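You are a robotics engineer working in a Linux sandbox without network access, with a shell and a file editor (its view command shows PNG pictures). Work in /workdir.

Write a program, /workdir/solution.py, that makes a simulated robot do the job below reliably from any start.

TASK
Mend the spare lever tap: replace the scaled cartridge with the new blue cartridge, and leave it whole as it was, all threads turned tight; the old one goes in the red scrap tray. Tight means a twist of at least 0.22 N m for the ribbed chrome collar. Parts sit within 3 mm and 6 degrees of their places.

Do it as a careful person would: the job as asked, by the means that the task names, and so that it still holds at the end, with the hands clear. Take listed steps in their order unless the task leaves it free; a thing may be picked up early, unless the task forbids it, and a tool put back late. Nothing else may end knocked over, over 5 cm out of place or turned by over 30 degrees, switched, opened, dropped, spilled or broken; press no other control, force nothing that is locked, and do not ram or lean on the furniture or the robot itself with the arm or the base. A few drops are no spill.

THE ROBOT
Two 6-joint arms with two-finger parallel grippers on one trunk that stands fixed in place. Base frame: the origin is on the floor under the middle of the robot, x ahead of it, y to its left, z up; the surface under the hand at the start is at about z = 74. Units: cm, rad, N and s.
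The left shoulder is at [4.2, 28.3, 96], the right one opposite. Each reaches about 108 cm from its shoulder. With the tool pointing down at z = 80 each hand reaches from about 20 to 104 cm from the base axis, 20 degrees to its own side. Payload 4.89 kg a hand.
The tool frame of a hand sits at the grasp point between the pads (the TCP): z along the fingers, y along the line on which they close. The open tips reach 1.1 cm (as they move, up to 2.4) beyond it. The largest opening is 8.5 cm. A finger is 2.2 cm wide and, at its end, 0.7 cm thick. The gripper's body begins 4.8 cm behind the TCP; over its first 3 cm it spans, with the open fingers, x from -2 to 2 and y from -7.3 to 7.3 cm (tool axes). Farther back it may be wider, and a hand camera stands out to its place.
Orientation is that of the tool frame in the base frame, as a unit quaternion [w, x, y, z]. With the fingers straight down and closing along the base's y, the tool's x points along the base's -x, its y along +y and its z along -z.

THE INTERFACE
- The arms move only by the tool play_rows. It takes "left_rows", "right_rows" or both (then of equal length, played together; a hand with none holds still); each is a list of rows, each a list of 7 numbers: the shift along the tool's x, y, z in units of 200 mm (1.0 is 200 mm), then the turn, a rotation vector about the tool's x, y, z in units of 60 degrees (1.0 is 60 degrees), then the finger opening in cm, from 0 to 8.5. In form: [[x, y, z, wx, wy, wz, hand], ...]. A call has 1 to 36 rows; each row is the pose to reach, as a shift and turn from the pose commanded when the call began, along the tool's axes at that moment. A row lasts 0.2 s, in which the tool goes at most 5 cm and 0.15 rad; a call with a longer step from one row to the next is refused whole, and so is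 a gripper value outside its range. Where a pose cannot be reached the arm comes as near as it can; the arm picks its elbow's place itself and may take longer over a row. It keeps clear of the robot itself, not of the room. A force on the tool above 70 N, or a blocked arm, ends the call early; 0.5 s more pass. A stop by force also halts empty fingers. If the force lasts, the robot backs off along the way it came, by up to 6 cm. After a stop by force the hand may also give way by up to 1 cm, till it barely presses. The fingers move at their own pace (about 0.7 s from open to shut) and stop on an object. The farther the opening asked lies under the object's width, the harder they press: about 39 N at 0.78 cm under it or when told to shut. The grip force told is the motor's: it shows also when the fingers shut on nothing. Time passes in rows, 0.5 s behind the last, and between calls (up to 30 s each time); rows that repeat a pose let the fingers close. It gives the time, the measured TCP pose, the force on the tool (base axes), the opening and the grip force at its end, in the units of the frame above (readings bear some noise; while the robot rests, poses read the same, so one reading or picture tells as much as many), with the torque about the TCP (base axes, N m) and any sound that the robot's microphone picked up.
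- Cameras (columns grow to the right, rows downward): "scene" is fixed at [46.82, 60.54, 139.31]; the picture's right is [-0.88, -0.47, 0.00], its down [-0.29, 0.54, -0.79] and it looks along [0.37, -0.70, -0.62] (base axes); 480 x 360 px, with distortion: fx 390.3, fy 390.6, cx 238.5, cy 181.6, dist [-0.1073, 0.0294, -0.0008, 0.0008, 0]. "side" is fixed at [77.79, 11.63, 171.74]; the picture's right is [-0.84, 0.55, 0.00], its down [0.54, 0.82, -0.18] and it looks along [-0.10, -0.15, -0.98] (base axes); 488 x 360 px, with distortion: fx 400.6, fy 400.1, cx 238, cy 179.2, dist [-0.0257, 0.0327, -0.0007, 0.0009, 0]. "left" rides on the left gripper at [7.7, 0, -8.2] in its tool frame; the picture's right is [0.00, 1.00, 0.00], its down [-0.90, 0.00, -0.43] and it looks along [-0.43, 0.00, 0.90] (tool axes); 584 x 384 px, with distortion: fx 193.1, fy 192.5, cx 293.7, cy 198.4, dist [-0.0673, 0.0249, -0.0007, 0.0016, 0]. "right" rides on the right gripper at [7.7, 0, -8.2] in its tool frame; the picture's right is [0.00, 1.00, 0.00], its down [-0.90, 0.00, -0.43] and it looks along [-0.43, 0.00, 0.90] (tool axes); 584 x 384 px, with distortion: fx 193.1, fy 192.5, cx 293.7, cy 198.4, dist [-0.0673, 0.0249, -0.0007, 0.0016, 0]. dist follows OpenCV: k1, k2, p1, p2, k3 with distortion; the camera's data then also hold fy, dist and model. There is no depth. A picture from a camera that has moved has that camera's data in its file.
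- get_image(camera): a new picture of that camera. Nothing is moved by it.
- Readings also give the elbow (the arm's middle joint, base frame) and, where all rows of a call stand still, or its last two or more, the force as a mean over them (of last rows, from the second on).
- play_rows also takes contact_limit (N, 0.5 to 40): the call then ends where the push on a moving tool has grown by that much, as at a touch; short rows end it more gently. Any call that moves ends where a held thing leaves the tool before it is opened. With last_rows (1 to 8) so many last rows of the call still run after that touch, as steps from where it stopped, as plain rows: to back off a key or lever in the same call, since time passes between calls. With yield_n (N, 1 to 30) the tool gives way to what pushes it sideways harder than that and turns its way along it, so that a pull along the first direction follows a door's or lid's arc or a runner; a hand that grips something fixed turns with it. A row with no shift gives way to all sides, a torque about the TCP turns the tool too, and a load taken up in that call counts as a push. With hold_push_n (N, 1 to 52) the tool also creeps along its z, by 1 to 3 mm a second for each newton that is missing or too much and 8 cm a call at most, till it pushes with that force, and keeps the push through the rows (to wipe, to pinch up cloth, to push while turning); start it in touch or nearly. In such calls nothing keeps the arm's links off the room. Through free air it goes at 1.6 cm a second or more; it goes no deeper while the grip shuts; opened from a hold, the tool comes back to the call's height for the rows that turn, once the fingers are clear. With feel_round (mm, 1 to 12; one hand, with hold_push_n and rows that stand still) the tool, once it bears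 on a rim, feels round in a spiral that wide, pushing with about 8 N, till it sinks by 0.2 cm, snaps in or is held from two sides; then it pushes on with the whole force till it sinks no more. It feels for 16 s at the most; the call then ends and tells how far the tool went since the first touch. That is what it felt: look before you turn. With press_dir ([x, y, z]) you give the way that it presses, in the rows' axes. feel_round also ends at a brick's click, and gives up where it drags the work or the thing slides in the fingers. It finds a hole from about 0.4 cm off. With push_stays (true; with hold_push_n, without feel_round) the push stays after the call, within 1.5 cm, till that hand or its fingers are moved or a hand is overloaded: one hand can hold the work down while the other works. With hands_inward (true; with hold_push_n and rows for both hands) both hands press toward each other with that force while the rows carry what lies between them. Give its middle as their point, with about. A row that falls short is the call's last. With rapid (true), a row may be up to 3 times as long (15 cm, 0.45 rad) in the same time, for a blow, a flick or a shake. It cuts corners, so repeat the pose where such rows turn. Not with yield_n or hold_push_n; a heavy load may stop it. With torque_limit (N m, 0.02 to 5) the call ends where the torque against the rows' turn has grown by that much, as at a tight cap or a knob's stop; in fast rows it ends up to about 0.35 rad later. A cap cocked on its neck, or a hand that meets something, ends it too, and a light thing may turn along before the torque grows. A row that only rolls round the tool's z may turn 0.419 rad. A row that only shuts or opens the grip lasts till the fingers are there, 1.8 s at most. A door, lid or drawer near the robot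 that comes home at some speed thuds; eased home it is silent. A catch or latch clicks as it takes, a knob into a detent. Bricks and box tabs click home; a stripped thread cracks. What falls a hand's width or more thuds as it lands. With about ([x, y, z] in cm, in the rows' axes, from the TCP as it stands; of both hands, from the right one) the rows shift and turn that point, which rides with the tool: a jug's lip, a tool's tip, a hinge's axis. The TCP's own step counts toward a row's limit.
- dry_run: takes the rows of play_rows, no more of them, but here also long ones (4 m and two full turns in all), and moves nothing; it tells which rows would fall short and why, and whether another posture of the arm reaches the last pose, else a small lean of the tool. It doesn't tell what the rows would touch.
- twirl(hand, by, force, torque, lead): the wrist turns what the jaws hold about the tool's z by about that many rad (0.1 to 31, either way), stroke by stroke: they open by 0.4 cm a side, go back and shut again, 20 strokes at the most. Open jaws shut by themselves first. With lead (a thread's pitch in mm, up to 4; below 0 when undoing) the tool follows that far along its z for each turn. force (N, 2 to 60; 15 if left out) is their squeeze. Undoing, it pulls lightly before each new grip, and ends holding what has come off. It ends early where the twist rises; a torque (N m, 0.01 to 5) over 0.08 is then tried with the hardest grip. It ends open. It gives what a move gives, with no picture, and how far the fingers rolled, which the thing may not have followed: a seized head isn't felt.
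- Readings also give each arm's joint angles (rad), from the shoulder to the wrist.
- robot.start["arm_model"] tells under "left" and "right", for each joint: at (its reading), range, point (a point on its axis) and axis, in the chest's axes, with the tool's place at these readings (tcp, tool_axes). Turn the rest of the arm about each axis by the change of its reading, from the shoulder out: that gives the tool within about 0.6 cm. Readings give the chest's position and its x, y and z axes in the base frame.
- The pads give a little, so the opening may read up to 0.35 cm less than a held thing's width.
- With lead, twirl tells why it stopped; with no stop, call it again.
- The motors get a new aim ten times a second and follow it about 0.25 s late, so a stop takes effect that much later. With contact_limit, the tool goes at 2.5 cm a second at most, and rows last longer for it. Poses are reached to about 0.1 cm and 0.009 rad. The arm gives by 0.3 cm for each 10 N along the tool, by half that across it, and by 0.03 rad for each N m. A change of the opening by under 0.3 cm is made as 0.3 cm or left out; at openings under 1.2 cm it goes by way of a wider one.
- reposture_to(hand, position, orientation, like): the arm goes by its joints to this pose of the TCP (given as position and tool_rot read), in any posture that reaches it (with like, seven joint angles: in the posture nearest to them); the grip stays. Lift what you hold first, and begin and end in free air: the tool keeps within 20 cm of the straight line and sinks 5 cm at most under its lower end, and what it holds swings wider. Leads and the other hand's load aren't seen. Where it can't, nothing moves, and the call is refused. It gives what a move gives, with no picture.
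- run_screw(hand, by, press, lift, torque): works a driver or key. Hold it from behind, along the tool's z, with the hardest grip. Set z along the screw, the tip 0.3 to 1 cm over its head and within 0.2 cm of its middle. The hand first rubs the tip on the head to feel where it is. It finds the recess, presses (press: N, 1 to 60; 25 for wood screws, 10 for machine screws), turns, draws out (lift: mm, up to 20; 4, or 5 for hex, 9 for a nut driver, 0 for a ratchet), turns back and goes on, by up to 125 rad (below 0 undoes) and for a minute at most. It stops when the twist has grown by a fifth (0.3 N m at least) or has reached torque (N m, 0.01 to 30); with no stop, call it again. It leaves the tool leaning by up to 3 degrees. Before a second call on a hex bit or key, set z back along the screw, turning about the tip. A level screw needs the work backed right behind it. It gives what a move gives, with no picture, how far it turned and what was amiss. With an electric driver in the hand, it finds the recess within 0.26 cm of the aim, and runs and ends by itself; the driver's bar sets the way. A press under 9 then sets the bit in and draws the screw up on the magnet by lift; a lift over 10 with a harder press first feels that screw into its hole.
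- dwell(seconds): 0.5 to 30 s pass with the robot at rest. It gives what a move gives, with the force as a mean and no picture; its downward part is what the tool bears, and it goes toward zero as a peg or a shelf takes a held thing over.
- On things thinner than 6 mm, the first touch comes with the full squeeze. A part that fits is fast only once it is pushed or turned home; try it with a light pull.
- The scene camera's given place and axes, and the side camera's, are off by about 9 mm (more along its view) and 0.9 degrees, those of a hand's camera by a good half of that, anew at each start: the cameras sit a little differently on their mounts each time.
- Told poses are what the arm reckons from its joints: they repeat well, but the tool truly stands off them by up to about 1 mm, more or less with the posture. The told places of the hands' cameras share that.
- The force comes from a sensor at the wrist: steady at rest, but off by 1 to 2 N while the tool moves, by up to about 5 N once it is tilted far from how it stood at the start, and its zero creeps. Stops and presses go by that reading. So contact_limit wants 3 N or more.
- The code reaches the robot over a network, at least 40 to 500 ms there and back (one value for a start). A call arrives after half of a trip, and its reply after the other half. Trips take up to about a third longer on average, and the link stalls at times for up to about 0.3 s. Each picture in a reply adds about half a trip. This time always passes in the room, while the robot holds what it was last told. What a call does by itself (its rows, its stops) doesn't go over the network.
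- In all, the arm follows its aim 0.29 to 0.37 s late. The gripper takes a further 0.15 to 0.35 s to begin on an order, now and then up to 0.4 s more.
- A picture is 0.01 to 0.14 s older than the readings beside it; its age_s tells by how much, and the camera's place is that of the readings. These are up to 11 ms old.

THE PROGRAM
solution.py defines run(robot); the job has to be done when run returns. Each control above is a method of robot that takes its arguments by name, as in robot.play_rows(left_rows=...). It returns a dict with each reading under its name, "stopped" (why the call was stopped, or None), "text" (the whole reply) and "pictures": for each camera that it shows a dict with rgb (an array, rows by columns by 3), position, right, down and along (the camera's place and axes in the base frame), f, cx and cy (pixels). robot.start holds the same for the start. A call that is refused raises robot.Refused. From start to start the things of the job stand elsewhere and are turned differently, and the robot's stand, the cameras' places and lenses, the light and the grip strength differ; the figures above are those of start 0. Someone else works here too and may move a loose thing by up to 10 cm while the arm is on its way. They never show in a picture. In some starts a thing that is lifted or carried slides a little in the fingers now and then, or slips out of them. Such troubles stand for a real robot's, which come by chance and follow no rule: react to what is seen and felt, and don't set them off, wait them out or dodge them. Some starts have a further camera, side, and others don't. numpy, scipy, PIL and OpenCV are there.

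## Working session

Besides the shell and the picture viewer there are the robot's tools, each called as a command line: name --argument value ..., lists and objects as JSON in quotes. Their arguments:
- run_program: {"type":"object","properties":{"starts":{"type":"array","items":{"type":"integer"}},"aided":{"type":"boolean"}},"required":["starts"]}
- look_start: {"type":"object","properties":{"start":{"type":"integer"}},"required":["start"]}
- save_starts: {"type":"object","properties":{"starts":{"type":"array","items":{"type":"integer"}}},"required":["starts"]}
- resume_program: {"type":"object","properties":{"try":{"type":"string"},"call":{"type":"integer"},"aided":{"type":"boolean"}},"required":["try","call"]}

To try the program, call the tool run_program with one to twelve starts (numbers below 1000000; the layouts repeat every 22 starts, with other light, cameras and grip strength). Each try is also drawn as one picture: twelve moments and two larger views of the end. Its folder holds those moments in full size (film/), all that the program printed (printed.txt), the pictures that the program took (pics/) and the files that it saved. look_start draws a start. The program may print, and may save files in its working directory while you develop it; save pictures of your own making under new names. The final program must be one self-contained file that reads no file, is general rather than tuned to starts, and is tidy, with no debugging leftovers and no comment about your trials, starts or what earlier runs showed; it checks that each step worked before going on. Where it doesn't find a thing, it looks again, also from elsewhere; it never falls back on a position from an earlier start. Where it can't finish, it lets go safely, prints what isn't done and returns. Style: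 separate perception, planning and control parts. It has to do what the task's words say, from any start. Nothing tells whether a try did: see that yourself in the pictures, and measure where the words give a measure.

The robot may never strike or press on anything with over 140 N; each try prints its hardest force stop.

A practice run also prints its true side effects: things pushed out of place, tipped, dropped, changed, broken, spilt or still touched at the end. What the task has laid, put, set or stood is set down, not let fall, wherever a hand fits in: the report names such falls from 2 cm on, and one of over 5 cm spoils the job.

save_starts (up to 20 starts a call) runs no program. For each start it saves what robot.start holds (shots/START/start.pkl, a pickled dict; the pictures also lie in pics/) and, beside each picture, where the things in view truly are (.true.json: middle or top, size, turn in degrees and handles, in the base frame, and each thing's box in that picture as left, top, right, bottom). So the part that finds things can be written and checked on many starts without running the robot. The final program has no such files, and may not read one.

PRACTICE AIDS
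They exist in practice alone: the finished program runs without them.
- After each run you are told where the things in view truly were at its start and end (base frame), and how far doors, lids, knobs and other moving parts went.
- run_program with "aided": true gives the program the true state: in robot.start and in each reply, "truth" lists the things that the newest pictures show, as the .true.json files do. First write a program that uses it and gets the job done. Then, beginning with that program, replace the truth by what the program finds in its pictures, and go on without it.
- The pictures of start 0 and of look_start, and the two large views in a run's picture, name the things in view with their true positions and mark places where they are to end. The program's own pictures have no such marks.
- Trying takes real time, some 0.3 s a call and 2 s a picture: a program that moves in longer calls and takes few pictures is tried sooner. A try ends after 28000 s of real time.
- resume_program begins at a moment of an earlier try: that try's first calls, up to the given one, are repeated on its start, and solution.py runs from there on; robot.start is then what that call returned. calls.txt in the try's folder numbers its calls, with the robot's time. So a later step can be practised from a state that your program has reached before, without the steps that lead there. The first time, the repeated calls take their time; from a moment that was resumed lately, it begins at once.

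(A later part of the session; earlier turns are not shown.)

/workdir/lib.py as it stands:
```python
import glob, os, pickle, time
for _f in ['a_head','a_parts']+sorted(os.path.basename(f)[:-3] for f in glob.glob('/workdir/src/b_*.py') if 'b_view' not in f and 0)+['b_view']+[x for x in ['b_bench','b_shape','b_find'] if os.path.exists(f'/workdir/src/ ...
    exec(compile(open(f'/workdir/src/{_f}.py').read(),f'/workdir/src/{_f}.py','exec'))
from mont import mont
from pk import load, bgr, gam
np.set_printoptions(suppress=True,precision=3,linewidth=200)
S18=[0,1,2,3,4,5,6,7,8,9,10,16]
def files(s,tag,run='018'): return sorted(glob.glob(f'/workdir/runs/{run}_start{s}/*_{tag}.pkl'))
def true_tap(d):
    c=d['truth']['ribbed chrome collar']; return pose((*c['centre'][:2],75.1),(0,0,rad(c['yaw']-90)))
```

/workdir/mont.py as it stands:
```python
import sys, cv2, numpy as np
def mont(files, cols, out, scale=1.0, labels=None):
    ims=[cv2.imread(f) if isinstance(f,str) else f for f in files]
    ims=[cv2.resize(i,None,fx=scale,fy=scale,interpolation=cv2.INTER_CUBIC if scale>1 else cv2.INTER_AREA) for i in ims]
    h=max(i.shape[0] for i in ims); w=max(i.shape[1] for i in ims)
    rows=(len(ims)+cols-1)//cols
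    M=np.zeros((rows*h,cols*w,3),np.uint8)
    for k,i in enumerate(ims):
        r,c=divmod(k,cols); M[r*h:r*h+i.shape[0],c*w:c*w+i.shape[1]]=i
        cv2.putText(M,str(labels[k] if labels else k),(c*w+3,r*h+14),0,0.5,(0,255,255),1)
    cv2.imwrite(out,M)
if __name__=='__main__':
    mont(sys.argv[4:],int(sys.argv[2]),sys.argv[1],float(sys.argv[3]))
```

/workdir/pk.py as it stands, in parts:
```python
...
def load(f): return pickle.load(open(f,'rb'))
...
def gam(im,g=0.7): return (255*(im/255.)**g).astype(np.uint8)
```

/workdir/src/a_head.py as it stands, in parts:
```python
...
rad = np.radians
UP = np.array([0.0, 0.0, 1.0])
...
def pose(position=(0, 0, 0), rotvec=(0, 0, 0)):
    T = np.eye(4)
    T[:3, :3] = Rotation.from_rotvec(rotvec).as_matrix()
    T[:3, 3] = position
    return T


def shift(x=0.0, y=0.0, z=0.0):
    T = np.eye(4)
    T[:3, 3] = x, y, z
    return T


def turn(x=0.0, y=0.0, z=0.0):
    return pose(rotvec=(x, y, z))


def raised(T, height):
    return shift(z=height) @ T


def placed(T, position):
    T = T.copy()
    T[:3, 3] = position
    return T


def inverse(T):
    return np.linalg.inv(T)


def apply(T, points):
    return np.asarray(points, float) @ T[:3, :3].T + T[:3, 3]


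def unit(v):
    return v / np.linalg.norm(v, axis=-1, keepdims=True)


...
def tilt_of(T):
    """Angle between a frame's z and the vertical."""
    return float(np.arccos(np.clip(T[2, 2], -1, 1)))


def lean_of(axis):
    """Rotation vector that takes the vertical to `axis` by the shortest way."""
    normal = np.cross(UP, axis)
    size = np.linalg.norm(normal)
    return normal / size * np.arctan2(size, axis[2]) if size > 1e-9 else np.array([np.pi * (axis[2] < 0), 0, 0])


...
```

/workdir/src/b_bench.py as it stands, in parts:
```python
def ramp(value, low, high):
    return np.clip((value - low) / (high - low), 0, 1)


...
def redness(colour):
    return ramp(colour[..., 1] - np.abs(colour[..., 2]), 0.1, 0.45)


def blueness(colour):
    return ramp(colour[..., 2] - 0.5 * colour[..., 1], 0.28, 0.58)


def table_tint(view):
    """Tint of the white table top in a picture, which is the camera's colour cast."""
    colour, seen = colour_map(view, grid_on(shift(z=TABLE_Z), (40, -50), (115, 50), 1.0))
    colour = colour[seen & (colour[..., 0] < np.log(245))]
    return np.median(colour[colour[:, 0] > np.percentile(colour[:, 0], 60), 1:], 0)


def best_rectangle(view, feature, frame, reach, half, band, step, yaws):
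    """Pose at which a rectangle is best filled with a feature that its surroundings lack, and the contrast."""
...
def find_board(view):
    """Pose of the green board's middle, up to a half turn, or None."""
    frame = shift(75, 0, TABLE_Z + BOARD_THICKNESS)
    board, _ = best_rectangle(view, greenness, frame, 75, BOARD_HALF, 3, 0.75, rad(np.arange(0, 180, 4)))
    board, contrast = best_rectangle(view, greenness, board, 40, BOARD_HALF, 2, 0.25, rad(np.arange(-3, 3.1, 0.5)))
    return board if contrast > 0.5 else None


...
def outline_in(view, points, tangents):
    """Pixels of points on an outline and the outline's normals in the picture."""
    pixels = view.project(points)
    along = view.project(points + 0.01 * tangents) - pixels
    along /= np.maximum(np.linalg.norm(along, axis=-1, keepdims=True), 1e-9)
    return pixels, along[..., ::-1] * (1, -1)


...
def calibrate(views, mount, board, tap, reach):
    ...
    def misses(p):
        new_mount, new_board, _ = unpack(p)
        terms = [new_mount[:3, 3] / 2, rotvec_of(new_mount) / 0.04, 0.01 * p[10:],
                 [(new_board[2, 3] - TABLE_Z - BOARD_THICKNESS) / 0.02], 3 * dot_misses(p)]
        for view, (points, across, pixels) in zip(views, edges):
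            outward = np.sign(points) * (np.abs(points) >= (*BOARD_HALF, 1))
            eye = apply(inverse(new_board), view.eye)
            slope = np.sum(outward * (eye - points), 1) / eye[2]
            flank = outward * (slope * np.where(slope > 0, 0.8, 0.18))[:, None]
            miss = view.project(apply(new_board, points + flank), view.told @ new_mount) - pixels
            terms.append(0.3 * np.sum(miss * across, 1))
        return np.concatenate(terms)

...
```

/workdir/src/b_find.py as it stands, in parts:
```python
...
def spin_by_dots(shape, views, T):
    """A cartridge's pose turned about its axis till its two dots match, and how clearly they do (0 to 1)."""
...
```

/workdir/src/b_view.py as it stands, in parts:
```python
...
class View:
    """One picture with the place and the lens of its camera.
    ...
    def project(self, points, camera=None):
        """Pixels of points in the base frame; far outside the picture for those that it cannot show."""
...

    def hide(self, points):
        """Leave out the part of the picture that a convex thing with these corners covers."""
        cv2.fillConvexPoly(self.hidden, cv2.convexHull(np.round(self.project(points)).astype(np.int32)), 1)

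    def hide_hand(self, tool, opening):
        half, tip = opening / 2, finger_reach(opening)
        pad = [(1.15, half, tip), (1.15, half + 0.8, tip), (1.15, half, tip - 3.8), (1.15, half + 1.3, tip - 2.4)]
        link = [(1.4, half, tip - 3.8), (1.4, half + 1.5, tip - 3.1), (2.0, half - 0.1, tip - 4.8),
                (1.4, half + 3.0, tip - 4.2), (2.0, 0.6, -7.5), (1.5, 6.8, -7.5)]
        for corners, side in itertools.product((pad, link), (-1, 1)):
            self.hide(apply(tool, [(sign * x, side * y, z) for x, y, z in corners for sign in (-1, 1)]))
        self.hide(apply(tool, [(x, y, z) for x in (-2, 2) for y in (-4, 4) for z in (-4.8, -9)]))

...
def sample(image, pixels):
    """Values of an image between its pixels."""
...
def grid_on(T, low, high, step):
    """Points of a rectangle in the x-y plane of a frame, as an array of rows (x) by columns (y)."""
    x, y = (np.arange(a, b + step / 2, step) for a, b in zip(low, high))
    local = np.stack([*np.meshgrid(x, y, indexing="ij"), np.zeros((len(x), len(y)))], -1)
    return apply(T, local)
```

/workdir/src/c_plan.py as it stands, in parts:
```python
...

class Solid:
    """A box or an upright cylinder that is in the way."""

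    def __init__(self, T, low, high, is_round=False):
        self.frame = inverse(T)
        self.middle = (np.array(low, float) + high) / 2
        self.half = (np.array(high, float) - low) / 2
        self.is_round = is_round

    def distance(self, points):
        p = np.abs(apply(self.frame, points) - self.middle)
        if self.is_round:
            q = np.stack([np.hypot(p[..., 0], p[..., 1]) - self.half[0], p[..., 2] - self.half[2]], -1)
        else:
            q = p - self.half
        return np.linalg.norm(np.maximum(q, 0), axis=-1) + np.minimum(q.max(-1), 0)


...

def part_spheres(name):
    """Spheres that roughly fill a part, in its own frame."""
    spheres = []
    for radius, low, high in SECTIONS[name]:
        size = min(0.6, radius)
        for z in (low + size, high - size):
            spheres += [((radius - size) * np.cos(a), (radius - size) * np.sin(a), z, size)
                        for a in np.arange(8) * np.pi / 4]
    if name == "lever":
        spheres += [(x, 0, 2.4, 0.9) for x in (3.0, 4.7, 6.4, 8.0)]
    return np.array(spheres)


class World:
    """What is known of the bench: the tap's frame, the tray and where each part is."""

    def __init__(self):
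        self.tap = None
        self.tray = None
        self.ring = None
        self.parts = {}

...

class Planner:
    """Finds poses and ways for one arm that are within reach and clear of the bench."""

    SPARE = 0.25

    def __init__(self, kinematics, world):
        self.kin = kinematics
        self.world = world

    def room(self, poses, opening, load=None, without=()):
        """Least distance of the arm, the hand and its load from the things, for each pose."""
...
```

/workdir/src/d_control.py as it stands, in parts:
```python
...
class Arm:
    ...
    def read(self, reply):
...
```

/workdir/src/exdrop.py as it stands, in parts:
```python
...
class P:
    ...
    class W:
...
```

View /workdir/v/a.png

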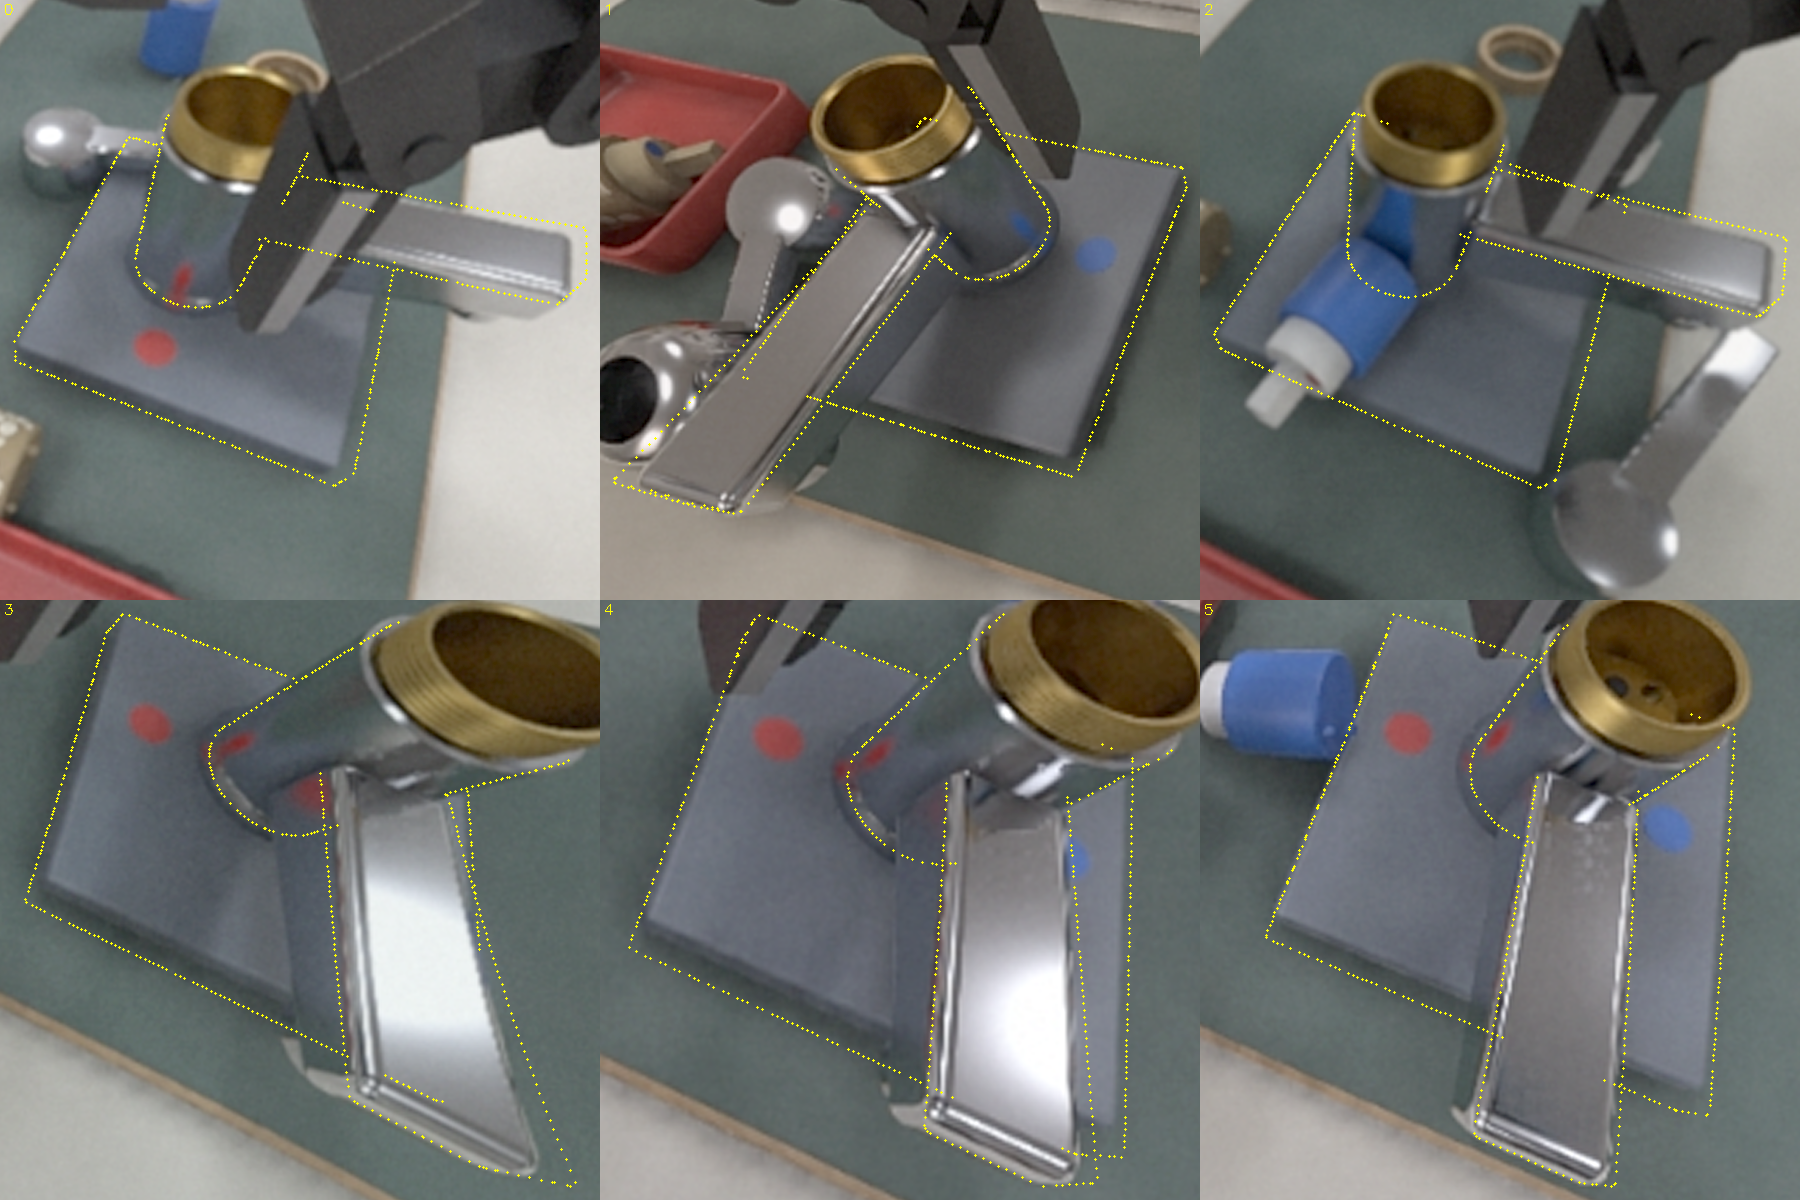

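```bash
cd /workdir && mkdir -p old && cp -r src old/src_proto && cat > src/a_parts.py <<'E'
# ============================================================================
# The things of the job
# ============================================================================

LEVER, COLLAR, OLD, NEW = "lever", "collar", "old cartridge", "new cartridge"

TABLE_Z = 74.0
BOARD_Z = TABLE_Z + 1.1
BOARD_HALF = (13.45, 30.95)
TRAY_HALF, TRAY_RIM, TRAY_FLOOR = (5.0, 6.0), 2.2, 0.4
RING = 2.4, 0.0, 1.1

# The leaflet's stand, with room for its play, in the frame of the board's middle.
LEAFLET_FOOT = pose((-15.5, 0, -1.1), (0, rad(-25), 0))
LEAFLET = (-1.5, -25.0, 0.0), (0.0, 25.0, 30.5)

# In the tap's frame, whose origin is on the board's face.
PLATE = (-5.0, -6.5, 0.0), (7.7, 6.5, 1.45)
SPOUT = (0.0, -1.2, 3.6), (11.0, 1.2, 6.5)
BODY = [(2.35, 0.0, 7.55), (2.1, 7.55, 8.5)]
BORE_TOP = 8.5
PLATE_DOTS = np.array([(0, -4.49, 1.48), (0, 4.49, 1.48)])
DOT_RADIUS = 0.85
SEAT = {OLD: 6.3, NEW: 6.3, COLLAR: 7.6, LEVER: 11.05}
THREAD_PITCH = 0.15

# In the parts' own frames, whose origins are in the middle of their undersides.
CARTRIDGE = [(1.75, 0.0, 3.43), (1.3, 3.43, 4.6), (0.55, 4.6, 6.42)]
SECTIONS = {OLD: CARTRIDGE, NEW: CARTRIDGE, COLLAR: [(2.47, 0.0, 2.85)], LEVER: [(2.08, 0.0, 2.9)]}
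HANDLE = (0.0, -0.88, 2.1), (8.8, 0.88, 3.1)
NECK_DOTS = np.array([(0, -0.84, 4.61), (0, 0.84, 4.61)])
MIDDLE = {OLD: (0, 0, 1.9), NEW: (0, 0, 1.9), COLLAR: (0, 0, 1.45), LEVER: (0, 0, 1.55)}

# The ways in which each part can lie on a flat face, the upright one first.
ON_SIDE = pose((0, 0, 1.75), (0, np.pi / 2, 0))
RESTS = {
    OLD: [np.eye(4), ON_SIDE], NEW: [np.eye(4), ON_SIDE],
    COLLAR: [np.eye(4), raised(ON_SIDE, 0.72), pose((0, 0, 2.85), (np.pi, 0, 0))],
    LEVER: [np.eye(4), *(pose((0, 0, 2.05), (0, rad(7), 0)) @ turn(x=side * np.pi / 2) for side in (-1, 1)),
            pose((0, 0, 3.1), (np.pi, 0, 0))]}

# Tints against the white table top: the logarithms of red over green and of blue over green.
BOARD_TINT, PLATE_TINT, TRAY_TINT = (-0.163, 0.015), (-0.08, 0.137), (0.7, 0.04)


class Solid:
    """A box, or the cylinder inside it, that takes up room."""

    def __init__(self, T, low, high, is_round=False):
        self.pose, self.frame = T, inverse(T)
        self.middle = (np.array(low, float) + high) / 2
        self.half = (np.array(high, float) - low) / 2
        self.is_round = is_round

    def distance(self, points):
        p = np.abs(apply(self.frame, points) - self.middle)
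        if self.is_round:
            q = np.stack([np.hypot(p[..., 0], p[..., 1]) - self.half[0], p[..., 2] - self.half[2]], -1)
        else:
            q = p - self.half
        return np.linalg.norm(np.maximum(q, 0), axis=-1) + np.minimum(q.max(-1), 0)

    def corners(self, margin=0.0):
        angles = np.linspace(0, 2 * np.pi, 16, endpoint=False)
        around = np.column_stack([np.cos(angles), np.sin(angles)])
        around = around if self.is_round else around / np.abs(around).max(1, keepdims=True)
        points = np.array([(x, y, z) for x, y in around for z in (-1, 1)])
        return apply(self.pose, self.middle + points * (self.half + margin))


def drum(T, radius, low, high):
    return Solid(T, (-radius, -radius, low), (radius, radius, high), True)


def part_solids(name, T):
    return [drum(T, *section) for section in SECTIONS[name]] + [Solid(T, *HANDLE)] * (name == LEVER)


def within(T, points, low, high):
    """Whether points lie over a rectangle in a frame's x-y plane."""
    local = apply(inverse(T), points)[..., :2]
    return np.all((local > low[:2]) & (local < high[:2]), -1)


class Bench:
    """What is known of the bench: the poses of the board, the tap, the tray, the ring and the parts."""

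    def __init__(self):
        self.board = self.tap = self.tray = self.ring = None
        self.parts = {}

    def seat(self, name):
        return self.tap @ shift(z=SEAT[name])

    def solids(self, without=()):
        groups = {"floor": [Solid(shift(z=TABLE_Z), (-200, -200, -50), (200, 200, 0))]}
        if self.board is not None:
            groups["floor"].append(Solid(self.board, (*np.negative(BOARD_HALF), -2), (*BOARD_HALF, 0)))
            groups["leaflet"] = [Solid(self.board @ LEAFLET_FOOT, *LEAFLET)]
        if self.tap is not None:
            groups["plate"] = [Solid(self.tap, *PLATE)]
            groups["tap"] = [Solid(self.tap, *SPOUT), *(drum(self.tap, *section) for section in BODY)]
        if self.tray is not None:
            x, y = TRAY_HALF
            groups["floor"].append(Solid(self.tray, (-x, -y, 0), (x, y, TRAY_FLOOR)))
            groups["tray"] = [Solid(self.tray @ turn(z=quarter * np.pi / 2), (a - 0.3, -b, 0), (a, b, TRAY_RIM))
                              for quarter, (a, b) in enumerate(((x, y), (y, x)) * 2)]
        if self.ring is not None:
            groups["ring"] = [drum(self.ring, *RING)]
        groups.update({name: part_solids(name, T) for name, T in self.parts.items()})
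        return [solid for name, group in groups.items() if name not in without for solid in group]

    def on_board(self, points, margin=0.0):
        half = np.subtract(BOARD_HALF, margin)
        return within(self.board, points, -half, half)

    def in_tray(self, points, margin=0.0):
        half = np.subtract(TRAY_HALF, margin)
        return within(self.tray, points, -half, half)

    def floor(self, points):
        """Height of the table, the board, the tray's floor or the tap's plate under the points."""
        height = np.where(self.on_board(points), BOARD_Z, TABLE_Z)
        height = np.where(self.in_tray(points), self.tray[2, 3] + TRAY_FLOOR, height)
        return np.where(within(self.tap, points, *PLATE), self.tap[2, 3] + PLATE[1][2], height)


E
sed -i 's/TABLE_Z + BOARD_THICKNESS/BOARD_Z/; s/TABLE_Z - BOARD_THICKNESS/BOARD_Z/' src/b_bench.py
cat > src/b_shape.py <<'E'
def rounded(corners, radius, spacing):
    """Points and outward normals along a closed counter-clockwise polygon whose corners are rounded.

    A corner may carry its own radius as a third number.
    """
    arcs = []
    for before, corner, after in zip([corners[-1], *corners], corners, [*corners[1:], corners[0]]):
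        size = corner[2] if len(corner) > 2 else radius
        a, b = unit(np.subtract(corner[:2], before[:2])), unit(np.subtract(after[:2], corner[:2]))
        bend = np.arctan2(a[0] * b[1] - a[1] * b[0], a @ b)
        angles = np.arctan2(-a[0], a[1]) + np.linspace(0, bend, 2 + int(abs(bend) * max(7, size / spacing)))
        fan = np.column_stack([np.cos(angles), np.sin(angles)])
        start = corner[:2] - a * size * np.tan(abs(bend) / 2)
        arcs.append((start + np.sign(bend) * size * (fan - fan[0]), fan))
    points, normals = [], []
    for (arc, fan), (following, _) in zip(arcs, arcs[1:] + arcs[:1]):
        count = int(np.linalg.norm(following[0] - arc[-1]) / spacing)
        points += [arc, np.linspace(arc[-1], following[0], count + 2)[1:-1]]
        normals += [fan, np.tile(fan[-1], (count, 1))]
    return np.vstack(points), np.vstack(normals)


class Turned:
    """A body of revolution about z, from its counter-clockwise profile in radius and height."""

    def __init__(self, profile):
        flat, normal = rounded(profile, 0.05, 0.12)
        keep = flat[:, 0] > 0.1
        angles = np.linspace(0, 2 * np.pi, 97, endpoint=False)[:, None]
        self.points, self.normals = (
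            np.dstack(np.broadcast_arrays(v[:, 0] * np.cos(angles), v[:, 0] * np.sin(angles), v[:, 1]))
            for v in (flat[keep], normal[keep]))
        section = np.zeros((400, 200), np.uint8)
        for side in (1, -1):
            cv2.fillPoly(section, [np.round((flat * (side, 1) + 0.4) * 50).astype(np.int32)], 1)
        self.section = cv2.erode(section, np.ones((5, 5), np.uint8)) > 0

    def holds(self, points):
        r = np.minimum(np.hypot(points[..., 0], points[..., 1]) + 0.4, 3.9)
        z = np.clip(points[..., 2] + 0.4, 0, 7.9)
        return self.section[(z * 50 + 0.5).astype(int), (r * 50 + 0.5).astype(int)]


class Bar:
    """A bar with rounded edges that runs from one (x, z) to another and tapers by `taper` on one flank."""

    def __init__(self, start, end, half, taper=0.0, edge=0.1):
        dx, dz = np.subtract(end, start)
        T = pose((start[0], 0, start[1]), (0, np.arctan2(dx, dz), 0))
        self.frame, self.half, self.length, self.taper = inverse(T), np.array(half), np.hypot(dx, dz), taper
        x, y = half
        section, around = rounded([(x, -y), (x, y), (-x, y), (-x, -y)], edge, 0.15)
        side, normal = rounded([(-1, 0), (0, 0), (0, self.length), (-1, self.length)], edge, 0.15)
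        keep = (side[:, 0] > -min(half)) & (normal[:, 0] >= -1e-6)
        side, normal = side[keep], normal[keep]
        flat = section[:, None] + np.maximum(side[:, :1], -edge) * around[:, None]
        flat = flat * (1 + np.minimum(side[:, :1] + edge, 0) / min(half))
        flat[..., 0] += (flat[..., 0] > 0) * taper * (1 - side[:, 1] / self.length)
        self.points = apply(T, np.dstack([flat, np.broadcast_to(side[:, 1], flat.shape[:2])]))
        self.normals = np.dstack([normal[:, :1] * around[:, None], np.broadcast_to(normal[:, 1], flat.shape[:2])])
        self.normals = self.normals @ T[:3, :3].T

    def holds(self, points):
        x, y, z = np.moveaxis(apply(self.frame, points), -1, 0)
        thick, wide = self.half - 0.05
        return ((-thick < x) & (x < thick + self.taper * (1 - z / self.length)) & (np.abs(y) < wide)
                & (0.05 < z) & (z < self.length - 0.05))


def circle(middle, radius, face=1):
    """A circle on an up-facing or down-facing face: its points, their outward directions and the face's normal."""
    angles = np.linspace(0, 2 * np.pi, max(16, int(radius * 40)), endpoint=False)
    out = np.column_stack([np.cos(angles), np.sin(angles), 0 * angles])
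    return np.array(middle) + radius * out, out, np.tile(face * UP, (len(out), 1))


def stroke(start, end, face=1):
    """A straight line on such a face."""
    along = np.subtract(end, start)
    points = np.linspace(start, end, int(np.linalg.norm(along) / 0.08))
    return points, np.tile(unit(np.cross(along, UP)), (len(points), 1)), np.tile(face * UP, (len(points), 1))


class Shape:
    """A part as the camera sees it: its surface, and the lines that show on its faces."""

    def __init__(self, bodies, marks):
        self.bodies = bodies
        points = np.vstack([body.points.reshape(-1, 3) for body in bodies])
        normals = np.vstack([body.normals.reshape(-1, 3) for body in bodies])
        areas = np.concatenate([np.linalg.norm(np.cross(*np.gradient(body.points, axis=(0, 1))), axis=-1).ravel()
                                for body in bodies])
        bare = ~self.holds(points)
        self.points, self.normals = points[bare], normals[bare]
        self.marks = [np.vstack(field) for field in zip(*marks)]
        order = np.random.default_rng(0).permutation(bare.sum())
        total = np.cumsum(areas[bare][order])
        patches = order[np.searchsorted(total, (np.arange(320) + 0.5) / 320 * total[-1])]
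        self.patches, self.patch_normals = self.points[patches], self.normals[patches]

    def holds(self, points):
        return np.any([body.holds(points) for body in self.bodies], 0)

    def in_sight(self, points, eye):
        """Whether the part itself leaves the points visible from an eye, all in its frame."""
        steps = 0.15 * 1.2 ** np.arange(23)
        return ~self.holds(points[:, None] + steps[:, None] * unit(eye - points)[:, None]).any(1)

    def outline(self, view, T):
        """Points in the part's frame at which its picture has edges, their pixels and the edges' normals."""
        eye = apply(inverse(T), view.eye)
        facing = np.abs(np.sum(self.normals * unit(eye - self.points), 1))
        rim = np.flatnonzero(facing < 0.1)
        rim = rim[np.argsort(facing[rim])]
        marks, outward, faces = self.marks
        shown = np.sum(faces * unit(eye - marks), 1) > 0.15
        points = np.vstack([self.points[rim], marks[shown]])
        tangents = np.vstack([unit(np.cross(self.normals[rim], eye - self.points[rim])), np.cross(UP, outward[shown])])
        visible = self.in_sight(points, eye)
        pixels, across = outline_in(view, apply(T, points[visible]), tangents[visible] @ T[:3, :3].T)
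        _, first = np.unique(np.round(pixels / 2) @ (1, 4096), return_index=True)
        return points[visible][first], pixels[first], across[first]


def make_shapes():
    cartridge = Shape(
        [Turned([(0, 0), (1.74, 0, 0.14), (1.74, 3.43, 0.14), (1.285, 3.43), (1.285, 4.61), (0, 4.61)]),
         Bar((0, 4.4), (0, 6.42), (0.45, 0.45), edge=0.08)],
        [circle((0, 0, 3.43), 1.3), circle((0, 0, 4.61), 1.27), *(circle(dot, 0.31) for dot in NECK_DOTS)])
    collar = Shape(
        [Turned([(2.15, 0), (2.47, 0), (2.47, 1.0, 1.0), (2.38, 2.3, 1.0), (2.02, 2.72, 0.8), (1.48, 2.92, 0.2),
                 (1.36, 2.92), (1.36, 2.06), (2.15, 2.06)])],
        [circle((0, 0, 2.92), 1.36), circle((0, 0, 0), 2.15, -1), circle((0, 0, 0), 2.45, -1)])
    socket = [(0.5, 0.5, 0), (-0.5, 0.5, 0), (-0.5, -0.5, 0), (0.5, -0.5, 0)]
    lever = Shape(
        [Turned([(0, 0), (2.05, 0), (2.05, 2.28, 0.88), (1.0, 2.97, 1.5), (0, 3.07)]),
         Bar((1.0, 2.18), (3.4, 2.62), (0.19, 0.865), 0.3), Bar((3.3, 2.6), (8.75, 2.89), (0.19, 0.865), 0.25)],
        [stroke((8.58, -0.715, 3.08), (8.58, 0.715, 3.08)), circle((0, 0, 0), 2.03, -1),
         *(stroke(a, b, -1) for a, b in zip(socket, socket[1:] + socket[:1])),
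         *(stroke((x0, y, z0), (x1, y, z1)) for y in (-0.715, 0.715)
           for x0, z0, x1, z1 in ((2.0, 2.57, 3.3, 2.79), (3.3, 2.79, 8.58, 3.08)))])
    return {OLD: cartridge, NEW: cartridge, COLLAR: collar, LEVER: lever}


SHAPES = make_shapes()


E
python - <<'E'
old=open('/workdir/old/src_proto/b_shape.py').read()
open('/workdir/src/b_shape.py','a').write(old[old.index('def edges_near'):])
s=open('/workdir/src/c_plan.py').read()
a=s.index('class Solid:'); b=s.index('def part_spheres'); c=s.index('class World:'); d=s.index('class Planner:')
open('/workdir/src/c_plan.py','w').write(s[:a]+s[b:c]+s[d:])
E
cat >> src/b_find.py <<'E'
def smooth_level(light, region):
    """Lightness that a plain region would have all over, were nothing lying on it."""
    light, region = light[::4, ::4], region[::4, ::4]
    weight = region.astype(np.float32)
    level = np.full_like(light, np.median(light[region]) if region.any() else 0)
    for tolerance in (0.35, 0.2, 0.15):
        weight = (region * np.exp(-((light - level) / tolerance) ** 2) + 1e-6).astype(np.float32)
        level = cv2.GaussianBlur(light * weight, (0, 0), 6) / cv2.GaussianBlur(weight, (0, 0), 6)
    return level


def signs_of(name, view, bench):
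    """For each pixel, how far it speaks for (1) or against (-1) a part: for its own colour, and for grey."""
    rows, columns = view.hidden.shape
    colour = cv2.GaussianBlur(view.colour, (0, 0), 0.8)
    board = view.cover(Solid(bench.board, (*np.negative(BOARD_HALF), -0.1), (*BOARD_HALF, 0)).corners())
    table = ~view.cover(Solid(bench.board, (*np.negative(BOARD_HALF), -1.1), (*BOARD_HALF, 0)).corners(0.2))
    plate = view.cover(Solid(bench.tap, *PLATE).corners(0.15))
    tray = view.cover(Solid(bench.tray, (*np.negative(TRAY_HALF), 0), (*TRAY_HALF, TRAY_RIM)).corners(0.2))
    unknown = view.hidden > 0
    for solid in bench.solids(("floor", "plate", "tray", name)):
        unknown |= view.cover(solid.corners(0.15))

    def off(tint):
        return ramp(np.hypot(colour[..., 1] - tint[0], colour[..., 2] - tint[1]), 0.05, 0.11)

    def stands_out(region, low, high):
        level = cv2.resize(smooth_level(colour[..., 0], region & ~unknown), (columns, rows))
        return ramp(np.abs(colour[..., 0] - level), low, high)

    grey = np.where(board, np.maximum(off(BOARD_TINT), stands_out(board & ~plate & ~tray, 0.35, 0.65)), 0.5)
    grey = np.where(table, stands_out(table, 0.12, 0.35), grey)
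    grey = np.where(plate, np.minimum(off(PLATE_TINT), off(BOARD_TINT)), np.where(tray, off(BOARD_TINT), grey))
    grey = grey * (1 - redness(colour)) * (1 - blueness(colour)) * (1 - tan(colour))
    own = {NEW: blueness(colour), OLD: tan(colour)}.get(name, grey)
    return [np.where(unknown, 0, 2 * sign - 1).astype(np.float32) for sign in (own, own if name == OLD else grey)]


def cover_scores(name, views, signs, poses):
    """How well the part at each of many poses covers the pixels that speak for it."""
    shape = SHAPES[name]
    points = np.einsum("nij,kj->nki", poses[:, :3, :3], shape.patches) + poses[:, None, :3, 3]
    normals = np.einsum("nij,kj->nki", poses[:, :3, :3], shape.patch_normals)
    total = 0
    for view, (own, grey) in zip(views, signs):
        back = unit(view.eye - points)
        facing = np.maximum(np.sum(normals * back, -1), 0)
        pixels = view.project(points)
        value = sample(own, pixels)
        if name == NEW:
            value = np.where(shape.patches[:, 2] > 3.5, 0.4 * sample(grey, pixels), value)
        elif name != OLD:
            mirrors_floor = 2 * facing * normals[..., 2] - back[..., 2] < -0.1
            value = np.where(mirrors_floor, 0.35 * value + 0.25, value)
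        total = total + 4 * np.mean(facing * value * np.all((pixels > 0) & (pixels < view.size), -1), 1)
    return total / len(views)


def likely_places(views, signs, bench, near, reach):
    """Points on the bench or the spout over which the pictures hold most signs of a part, best first."""
    flat = grid_on(shift(*near[:2]), (-reach, -reach), (reach, reach), 0.6)
    flat[..., 2] = bench.floor(flat)
    on_spout = within(bench.tap, flat, (2, -2), (12, 2))
    places = []
    for points, allowed in ((flat, bench.on_board(flat, -16)), (flat * (1, 1, 0) + (0, 0, BOARD_Z + SPOUT[1][2]), on_spout)):
        value = np.mean([sample(np.maximum(own, 0), view.project(points + 2.2 * UP))
                         for view, (own, _) in zip(views, signs)], 0)
        value = cv2.GaussianBlur(value.astype(np.float32), (0, 0), 2.5) * allowed
        peaks = (value == ndimage.maximum_filter(value, 7)) & (value > 0.12)
        places += zip(value[peaks], points[peaks])
    return [point for _, point in sorted(places, key=lambda place: -place[0])]


def rough_poses(name, views, signs, place):
    """The best covering poses of a part around a place, for each way in which it may lie."""
    rng = np.random.default_rng(1)
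    middle = shift(*MIDDLE[name])
    found = []
    for rest in RESTS[name]:
        rest = shift(*-apply(rest, MIDDLE[name])[:2]) @ rest
        is_round = name != LEVER and abs(rest[2, 2]) > 0.9
        yaws = [0] if is_round else np.arange(20) * np.pi / 10
        backs = (0, 2.5, 5) if name == LEVER else (0,)
        starts = np.array([pose(place + (x, y, 0), (0, 0, yaw)) @ shift(-back) @ rest for yaw in yaws
                           for back in backs for x, y in itertools.product((-1, 0, 1), repeat=2)])
        scores = cover_scores(name, views, signs, starts)
        for _ in range(1 if is_round else 2):
            T = starts[np.argmax(scores)]
            scores[np.einsum("nij,ij->n", starts[:, :3, :3], T[:3, :3]) > 1.5] = -np.inf
            pivot = placed(np.eye(4), (T @ middle)[:3, 3])
            motion = np.zeros(6)
            for size in (1.0, 0.8, 0.6, 0.45, 0.3, 0.2):
                motions = motion + size * rng.normal(size=(70, 6)) * (0.7, 0.7, 0.4, 0.15, 0.15, 0.15)
                steps = np.tile(np.eye(4), (len(motions), 1, 1))
                steps[:, :3, :3], steps[:, :3, 3] = Rotation.from_rotvec(motions[:, 3:]).as_matrix(), motions[:, :3]
                values = cover_scores(name, views, signs, pivot @ steps @ inverse(pivot) @ T)
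                values -= np.square(motions[:, 2:5]) @ (0.03, 0.3, 0.3)
                motion = motions[np.argsort(-values)[:7]].mean(0)
            found.append((values.max(), moved(T, pivot, motion)))
    return found


def settle_on(name, views, bench, T):
    """Fit a loose part from a rough pose; returns the pose and the share of its outline seen."""
    shape, solids = SHAPES[name], bench.solids(("floor", name))
    pivot = placed(np.eye(4), apply(T, MIDDLE[name]))
    fits = [refine(shape, views, T, pivot, (0.6, 0.6, 0.4 if len(views) > 1 else 0.1, 0.12, 0.12, 0.15), solids)]
    for rest in RESTS[name]:
        up = T[:3, :3] @ rest[2, :3]
        if up[2] > 0.93:
            flat = pivot @ turn(*-lean_of(up)) @ inverse(pivot) @ T
            flat[2, 3] = bench.floor(pivot[:3, 3]) + rest[2, 3]
            lean = 0.08 if name in (OLD, NEW) and rest is RESTS[name][0] else 0.008
            T_flat, share = refine(shape, views, flat, pivot, (0.6, 0.6, 0.05, lean, lean, 0.15), solids)
            fits.append((T_flat, share + 0.02))
    T, share = max(fits, key=lambda fit: fit[1])
    if name in (OLD, NEW):
        return refine(shape, views, spin_by_dots(shape, views, T)[0], pivot, (0.2, 0.2, 0.05, 0.04, 0.04, 0.1),
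                      solids, (1.2, 0.9, 0.7))
    return T, share


def find_loose(name, views, bench, near, reach):
    """Search the pictures for a part that lies about; returns its pose, the outline's share and its cover."""
    signs = [signs_of(name, view, bench) for view in views]
    rough = [found for place in likely_places(views, signs, bench, near, reach)[:4]
             for found in rough_poses(name, views, signs, place)]
    rough.sort(key=lambda found: -found[0])
    best = None, 0.0, 0.0
    for value, T in rough[:7]:
        if value > 0.5 * rough[0][0]:
            T, share = settle_on(name, views, bench, T)
            cover = float(cover_scores(name, views, signs, T[None])[0])
            if share + 0.3 * cover > best[1] + 0.3 * best[2]:
                best = T, share, cover
    return best


E
python - <<'E'
s=open('/workdir/src/b_view.py').read()
a=s.index('    def hide(self'); b=s.index('    def hide_hand')
s=s[:a]+'''    def cover(self, corners):
        """Mask of the pixels that a convex thing with these corners covers."""
        pairs = np.array(list(itertools.combinations(corners[::max(1, len(corners) // 32)], 2)))
        points = (pairs[:, :1] + np.linspace(0, 1, 7)[:, None] * (pairs[:, 1:] - pairs[:, :1])).reshape(-1, 3)
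        points = points[(points - self.eye) @ self.camera[:3, 2] > 0.5]
        mask = np.zeros(self.hidden.shape, np.uint8)
        if len(points):
            cv2.fillConvexPoly(mask, cv2.convexHull(np.round(self.project(points)).astype(np.int32)), 1)
        return mask > 0

'''+s[b:]
s=s.replace("self.hide(apply(tool, [(sign * x, side * y, z) for x, y, z in corners for sign in (-1, 1)]))","self.hidden[self.cover(apply(tool, [(s * x, side * y, z) for x, y, z in corners for s in (-1, 1)]))] = 1")
s=s.replace("self.hide(apply(tool, [(x, y, z) for x in (-2, 2) for y in (-4, 4) for z in (-4.8, -9)]))","self.hidden[self.cover(apply(tool, list(itertools.product((-2, 2), (-4, 4), (-4.8, -9)))))] = 1")
open('/workdir/src/b_view.py','w').write(s)
s=open('/workdir/src/b_bench.py').read()
s=s.replace('''def table_tint''','''def tan(colour):
    return ramp(-colour[..., 2], 0.1, 0.22) * (1 - redness(colour) * (colour[..., 1] > 0.4))


def table_tint''')
open('/workdir/src/b_bench.py','w').write(s)
E
cat > tfind.py <<'E'
from lib import *
import sys
G=pickle.load(open('gold19.pkl','rb'))
NM={LEVER:'chrome tap lever',COLLAR:'ribbed chrome collar',NEW:'new blue cartridge',OLD:'scaled cartridge'}
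CEN={LEVER:(3.35,0,1.55),COLLAR:(0,0,1.4),NEW:(0,0,3.05),OLD:(0,0,3.05)}
def mk(s,f):
    d=load(f); v=View(d['pic'],G[s]['mount'],G[s]['white']); v.hide_hand(d['pose'],d['w']); v.raw=d['pic']['rgb']; return v,d
def zoom(v,name,T,c,size=240):
    c=v.project(c); k=1.6; M=np.array([[-k,0,size/2+k*c[0]],[0,-k,size/2+k*c[1]]])
    im=gam(cv2.warpAffine(v.raw[:,:,::-1].copy(),M,(size,size),flags=cv2.INTER_CUBIC),0.7).copy()
    if T is not None:
        for q in SHAPES[name].outline(v,T)[1][::2]@M[:,:2].T+M[:,2]: cv2.circle(im,(int(round(q[0])),int(round(q[1]))),0,(0,255,255),-1)
    return im
def one(s):
    g=G[s]; b=Bench(); b.board=g['board']; b.tap=g['tap']; b.tray=b.tap@shift(0,-19,0); out=[]
    v,d=mk(s,files(s,'cal','019')[0]); b.ring=best_rectangle(v,tan,b.board@shift(z=1.1),32,(2.2,2.2),1,0.25,[0])[0]; b.ring=raised(b.ring,-1.1)
    b.parts={n:b.seat(n) for n in (LEVER,COLLAR,OLD)}
    t=d['truth'][NM[NEW]]; b.parts[NEW]=placed(np.eye(4),np.array(t['centre'])-[0,0,3.1])
    for n in (LEVER,COLLAR,OLD,NEW):
        b.parts.pop(n); F=files(s,'far_'+n[:3],'019'); N=files(s,'near_'+n[:3],'019')
        if not F or not N: break
        V=[mk(s,f) for f in F]; W=[mk(s,f) for f in N]; t=W[-1][1]['truth'][NM[n]]; c=np.array(t['centre'])+g['tap'][:3,3]-g['true'][:3,3]
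        t0=time.time(); T,sh,cv=find_loose(n,[v for v,_ in V],b,V[0][1]['pose'][:3,3],25); t1=time.time()
        T2,sh2,cv2_=find_loose(n,[v for v,_ in W],b,c,6)
        def err(T): return 'none' if T is None else 'd %.2f tilt %4.0f'%(np.linalg.norm(apply(T,CEN[n])-c),np.degrees(tilt_of(T))-t['tilt'])
        bad=T2 is None or np.linalg.norm(apply(T2,CEN[n])-c)>0.3 or abs(np.degrees(tilt_of(T2))-t['tilt'])>6
        print('%2d %s tilt %3d | far(%d) %s sh %.2f cv %.2f %.1fs | near(%d) %s sh %.2f cv %.2f %s'%(s,n[:3],t['tilt'],len(V),err(T),sh,cv,t1-t0,len(W),err(T2),sh2,cv2_,'BAD'*int(bad)),flush=True)
        if bad: out+=[(zoom(v,n,T2,c),f'{s} {n[:3]}') for v,_ in W]
        b.parts[n]=T2 if not bad else placed(np.eye(4),c-[0,0,1.5])
    return out
if __name__=='__main__':
    from multiprocessing import Pool
    cv2.setNumThreads(1)
    R=sum(Pool(2).map(one,[int(a) for a in sys.argv[1:]] or sorted(G),1),[])
    if R: mont([r[0] for r in R],8,'v/a.png',1,[r[1] for r in R])
E
OMP_NUM_THREADS=1 python tfind.py | sort -n -s
```

```text
 1 lev tilt 165 | far(2) d 0.11 tilt   -3 sh 0.57 cv 0.99 6.1s | near(2) d 0.19 tilt   -3 sh 0.46 cv 0.71 
 1 col tilt 180 | far(2) d 0.09 tilt   -0 sh 0.60 cv 0.60 2.5s | near(2) d 0.08 tilt   -0 sh 0.55 cv 0.57 
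 1 old tilt  90 | far(2) d 0.07 tilt   -1 sh 0.73 cv 0.21 1.2s | near(2) d 0.03 tilt    1 sh 0.67 cv 0.29 
 1 new tilt   7 | far(2) none sh 0.00 cv 0.00 0.1s | near(2) d 0.73 tilt   -0 sh 0.41 cv 0.05 BAD
 2 lev tilt  90 | far(2) d 0.76 tilt    0 sh 0.39 cv 0.37 6.3s | near(2) d 0.29 tilt    5 sh 0.36 cv 0.41 
 2 col tilt 180 | far(2) d 0.10 tilt   -0 sh 0.63 cv 0.64 2.5s | near(2) d 0.07 tilt   -0 sh 0.58 cv 0.62 
 2 old tilt  90 | far(2) none sh 0.00 cv 0.00 0.1s | near(2) none sh 0.00 cv 0.00 BAD
 2 new tilt  90 | far(2) d 0.06 tilt   -0 sh 0.84 cv 0.61 1.0s | near(2) d 0.10 tilt   -0 sh 0.78 cv 0.65 
 3 lev tilt  90 | far(2) d 13.47 tilt   76 sh 0.39 cv 0.55 6.3s | near(2) d 0.75 tilt   86 sh 0.34 cv 0.75 BAD
 3 col tilt 180 | far(2) d 0.07 tilt   -0 sh 0.63 cv 0.54 2.9s | near(2) d 0.04 tilt   -0 sh 0.65 cv 0.50 
 3 old tilt  84 | far(2) d 0.10 tilt    2 sh 0.75 cv 0.37 1.2s | near(2) d 0.03 tilt    0 sh 0.74 cv 0.33 
 3 new tilt  89 | far(2) d 0.14 tilt    0 sh 0.84 cv 0.73 0.9s | near(2) d 0.07 tilt   -0 sh 0.84 cv 0.69 
 5 lev tilt   0 | far(2) d 0.06 tilt    0 sh 0.63 cv 0.99 6.5s | near(2) d 0.03 tilt    0 sh 0.64 cv 0.95 
 5 col tilt  22 | far(2) d 1.30 tilt   63 sh 0.45 cv 0.72 3.1s | near(2) d 0.95 tilt   70 sh 0.40 cv 0.71 BAD
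 5 old tilt  90 | far(2) d 0.10 tilt   -1 sh 0.71 cv 0.17 1.3s | near(2) d 0.05 tilt   -0 sh 0.70 cv 0.29 
 5 new tilt  90 | far(2) d 0.09 tilt   -1 sh 0.81 cv 0.61 1.0s | near(2) d 0.08 tilt    0 sh 0.88 cv 0.64 
 6 lev tilt 177 | far(2) d 0.13 tilt   -0 sh 0.65 cv 1.14 6.3s | near(2) d 0.35 tilt    1 sh 0.59 cv 1.14 BAD
 8 lev tilt  90 | far(2) d 4.35 tilt  -78 sh 0.44 cv 0.66 6.3s | near(2) d 0.29 tilt  -17 sh 0.42 cv 0.52 BAD
 8 col tilt   0 | far(2) d 0.72 tilt   92 sh 0.35 cv 0.88 2.4s | near(2) d 0.50 tilt   74 sh 0.31 cv 0.85 BAD
 8 old tilt  90 | far(2) d 0.05 tilt    1 sh 0.59 cv 0.12 0.9s | near(2) d 0.02 tilt    0 sh 0.68 cv 0.30 
 8 new tilt  90 | far(2) d 0.05 tilt   -1 sh 0.83 cv 0.80 0.8s | near(2) d 0.04 tilt   -1 sh 0.82 cv 0.76 
 9 lev tilt 177 | far(2) d 0.84 tilt    3 sh 0.45 cv 0.70 5.9s | near(2) d 0.14 tilt   -1 sh 0.61 cv 1.00 
 9 col tilt   0 | far(2) d 0.63 tilt   82 sh 0.50 cv 0.88 2.3s | near(2) d 0.85 tilt   97 sh 0.44 cv 0.86 BAD
 9 old tilt   7 | far(2) none sh 0.00 cv 0.00 0.1s | near(2) d 0.13 tilt    0 sh 0.73 cv 0.09 
 9 new tilt 114 | far(2) d 0.02 tilt    0 sh 0.83 cv 0.80 0.9s | near(2) d 0.09 tilt   -0 sh 0.84 cv 0.76 
10 lev tilt  24 | far(2) d 0.42 tilt   -3 sh 0.49 cv 0.61 6.2s | near(2) d 0.54 tilt   -3 sh 0.45 cv 0.74 BAD
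10 col tilt  90 | far(2) d 0.56 tilt   -6 sh 0.50 cv 0.58 2.4s | near(2) d 1.08 tilt   18 sh 0.40 cv 0.61 BAD
10 old tilt  90 | far(2) d 0.10 tilt    1 sh 0.72 cv 0.12 0.8s | near(2) d 0.09 tilt    1 sh 0.70 cv 0.21 
10 new tilt  90 | far(2) d 0.07 tilt   -1 sh 0.84 cv 0.60 0.9s | near(2) d 0.05 tilt   -1 sh 0.77 cv 0.59 
11 lev tilt   0 | far(2) d 0.16 tilt    0 sh 0.51 cv 0.93 6.3s | near(2) d 0.09 tilt    4 sh 0.53 cv 0.74 
11 col tilt 154 | far(2) d 0.47 tilt  -70 sh 0.44 cv 0.86 2.5s | near(2) d 0.84 tilt  -67 sh 0.36 cv 0.72 BAD
11 old tilt  90 | far(2) d 0.08 tilt   -0 sh 0.71 cv 0.16 1.1s | near(2) d 0.06 tilt    0 sh 0.65 cv 0.23 
11 new tilt  90 | far(2) d 2.87 tilt  -10 sh 0.76 cv 0.47 0.9s | near(2) d 0.04 tilt    0 sh 0.73 cv 0.48 
12 lev tilt   0 | far(2) d 0.26 tilt    7 sh 0.56 cv 0.77 6.5s | near(2) d 0.10 tilt    0 sh 0.53 cv 0.67 
12 col tilt 180 | far(2) d 0.11 tilt   -0 sh 0.68 cv 0.27 2.6s | near(2) d 0.09 tilt   -0 sh 0.65 cv 0.49 
12 old tilt  90 | far(2) d 0.09 tilt   -0 sh 0.68 cv -0.00 0.9s | near(2) d 0.08 tilt   -0 sh 0.69 cv 0.06 
14 lev tilt   0 | far(2) d 0.26 tilt    7 sh 0.51 cv 0.83 6.0s | near(2) d 0.11 tilt    0 sh 0.51 cv 0.75 
14 col tilt   0 | far(2) d 0.35 tilt   91 sh 0.38 cv 0.90 2.2s | near(2) d 0.46 tilt   81 sh 0.36 cv 0.87 BAD
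14 old tilt   7 | far(2) d 0.04 tilt    0 sh 0.69 cv -0.02 0.6s | near(2) d 0.08 tilt    0 sh 0.66 cv 0.12 
```

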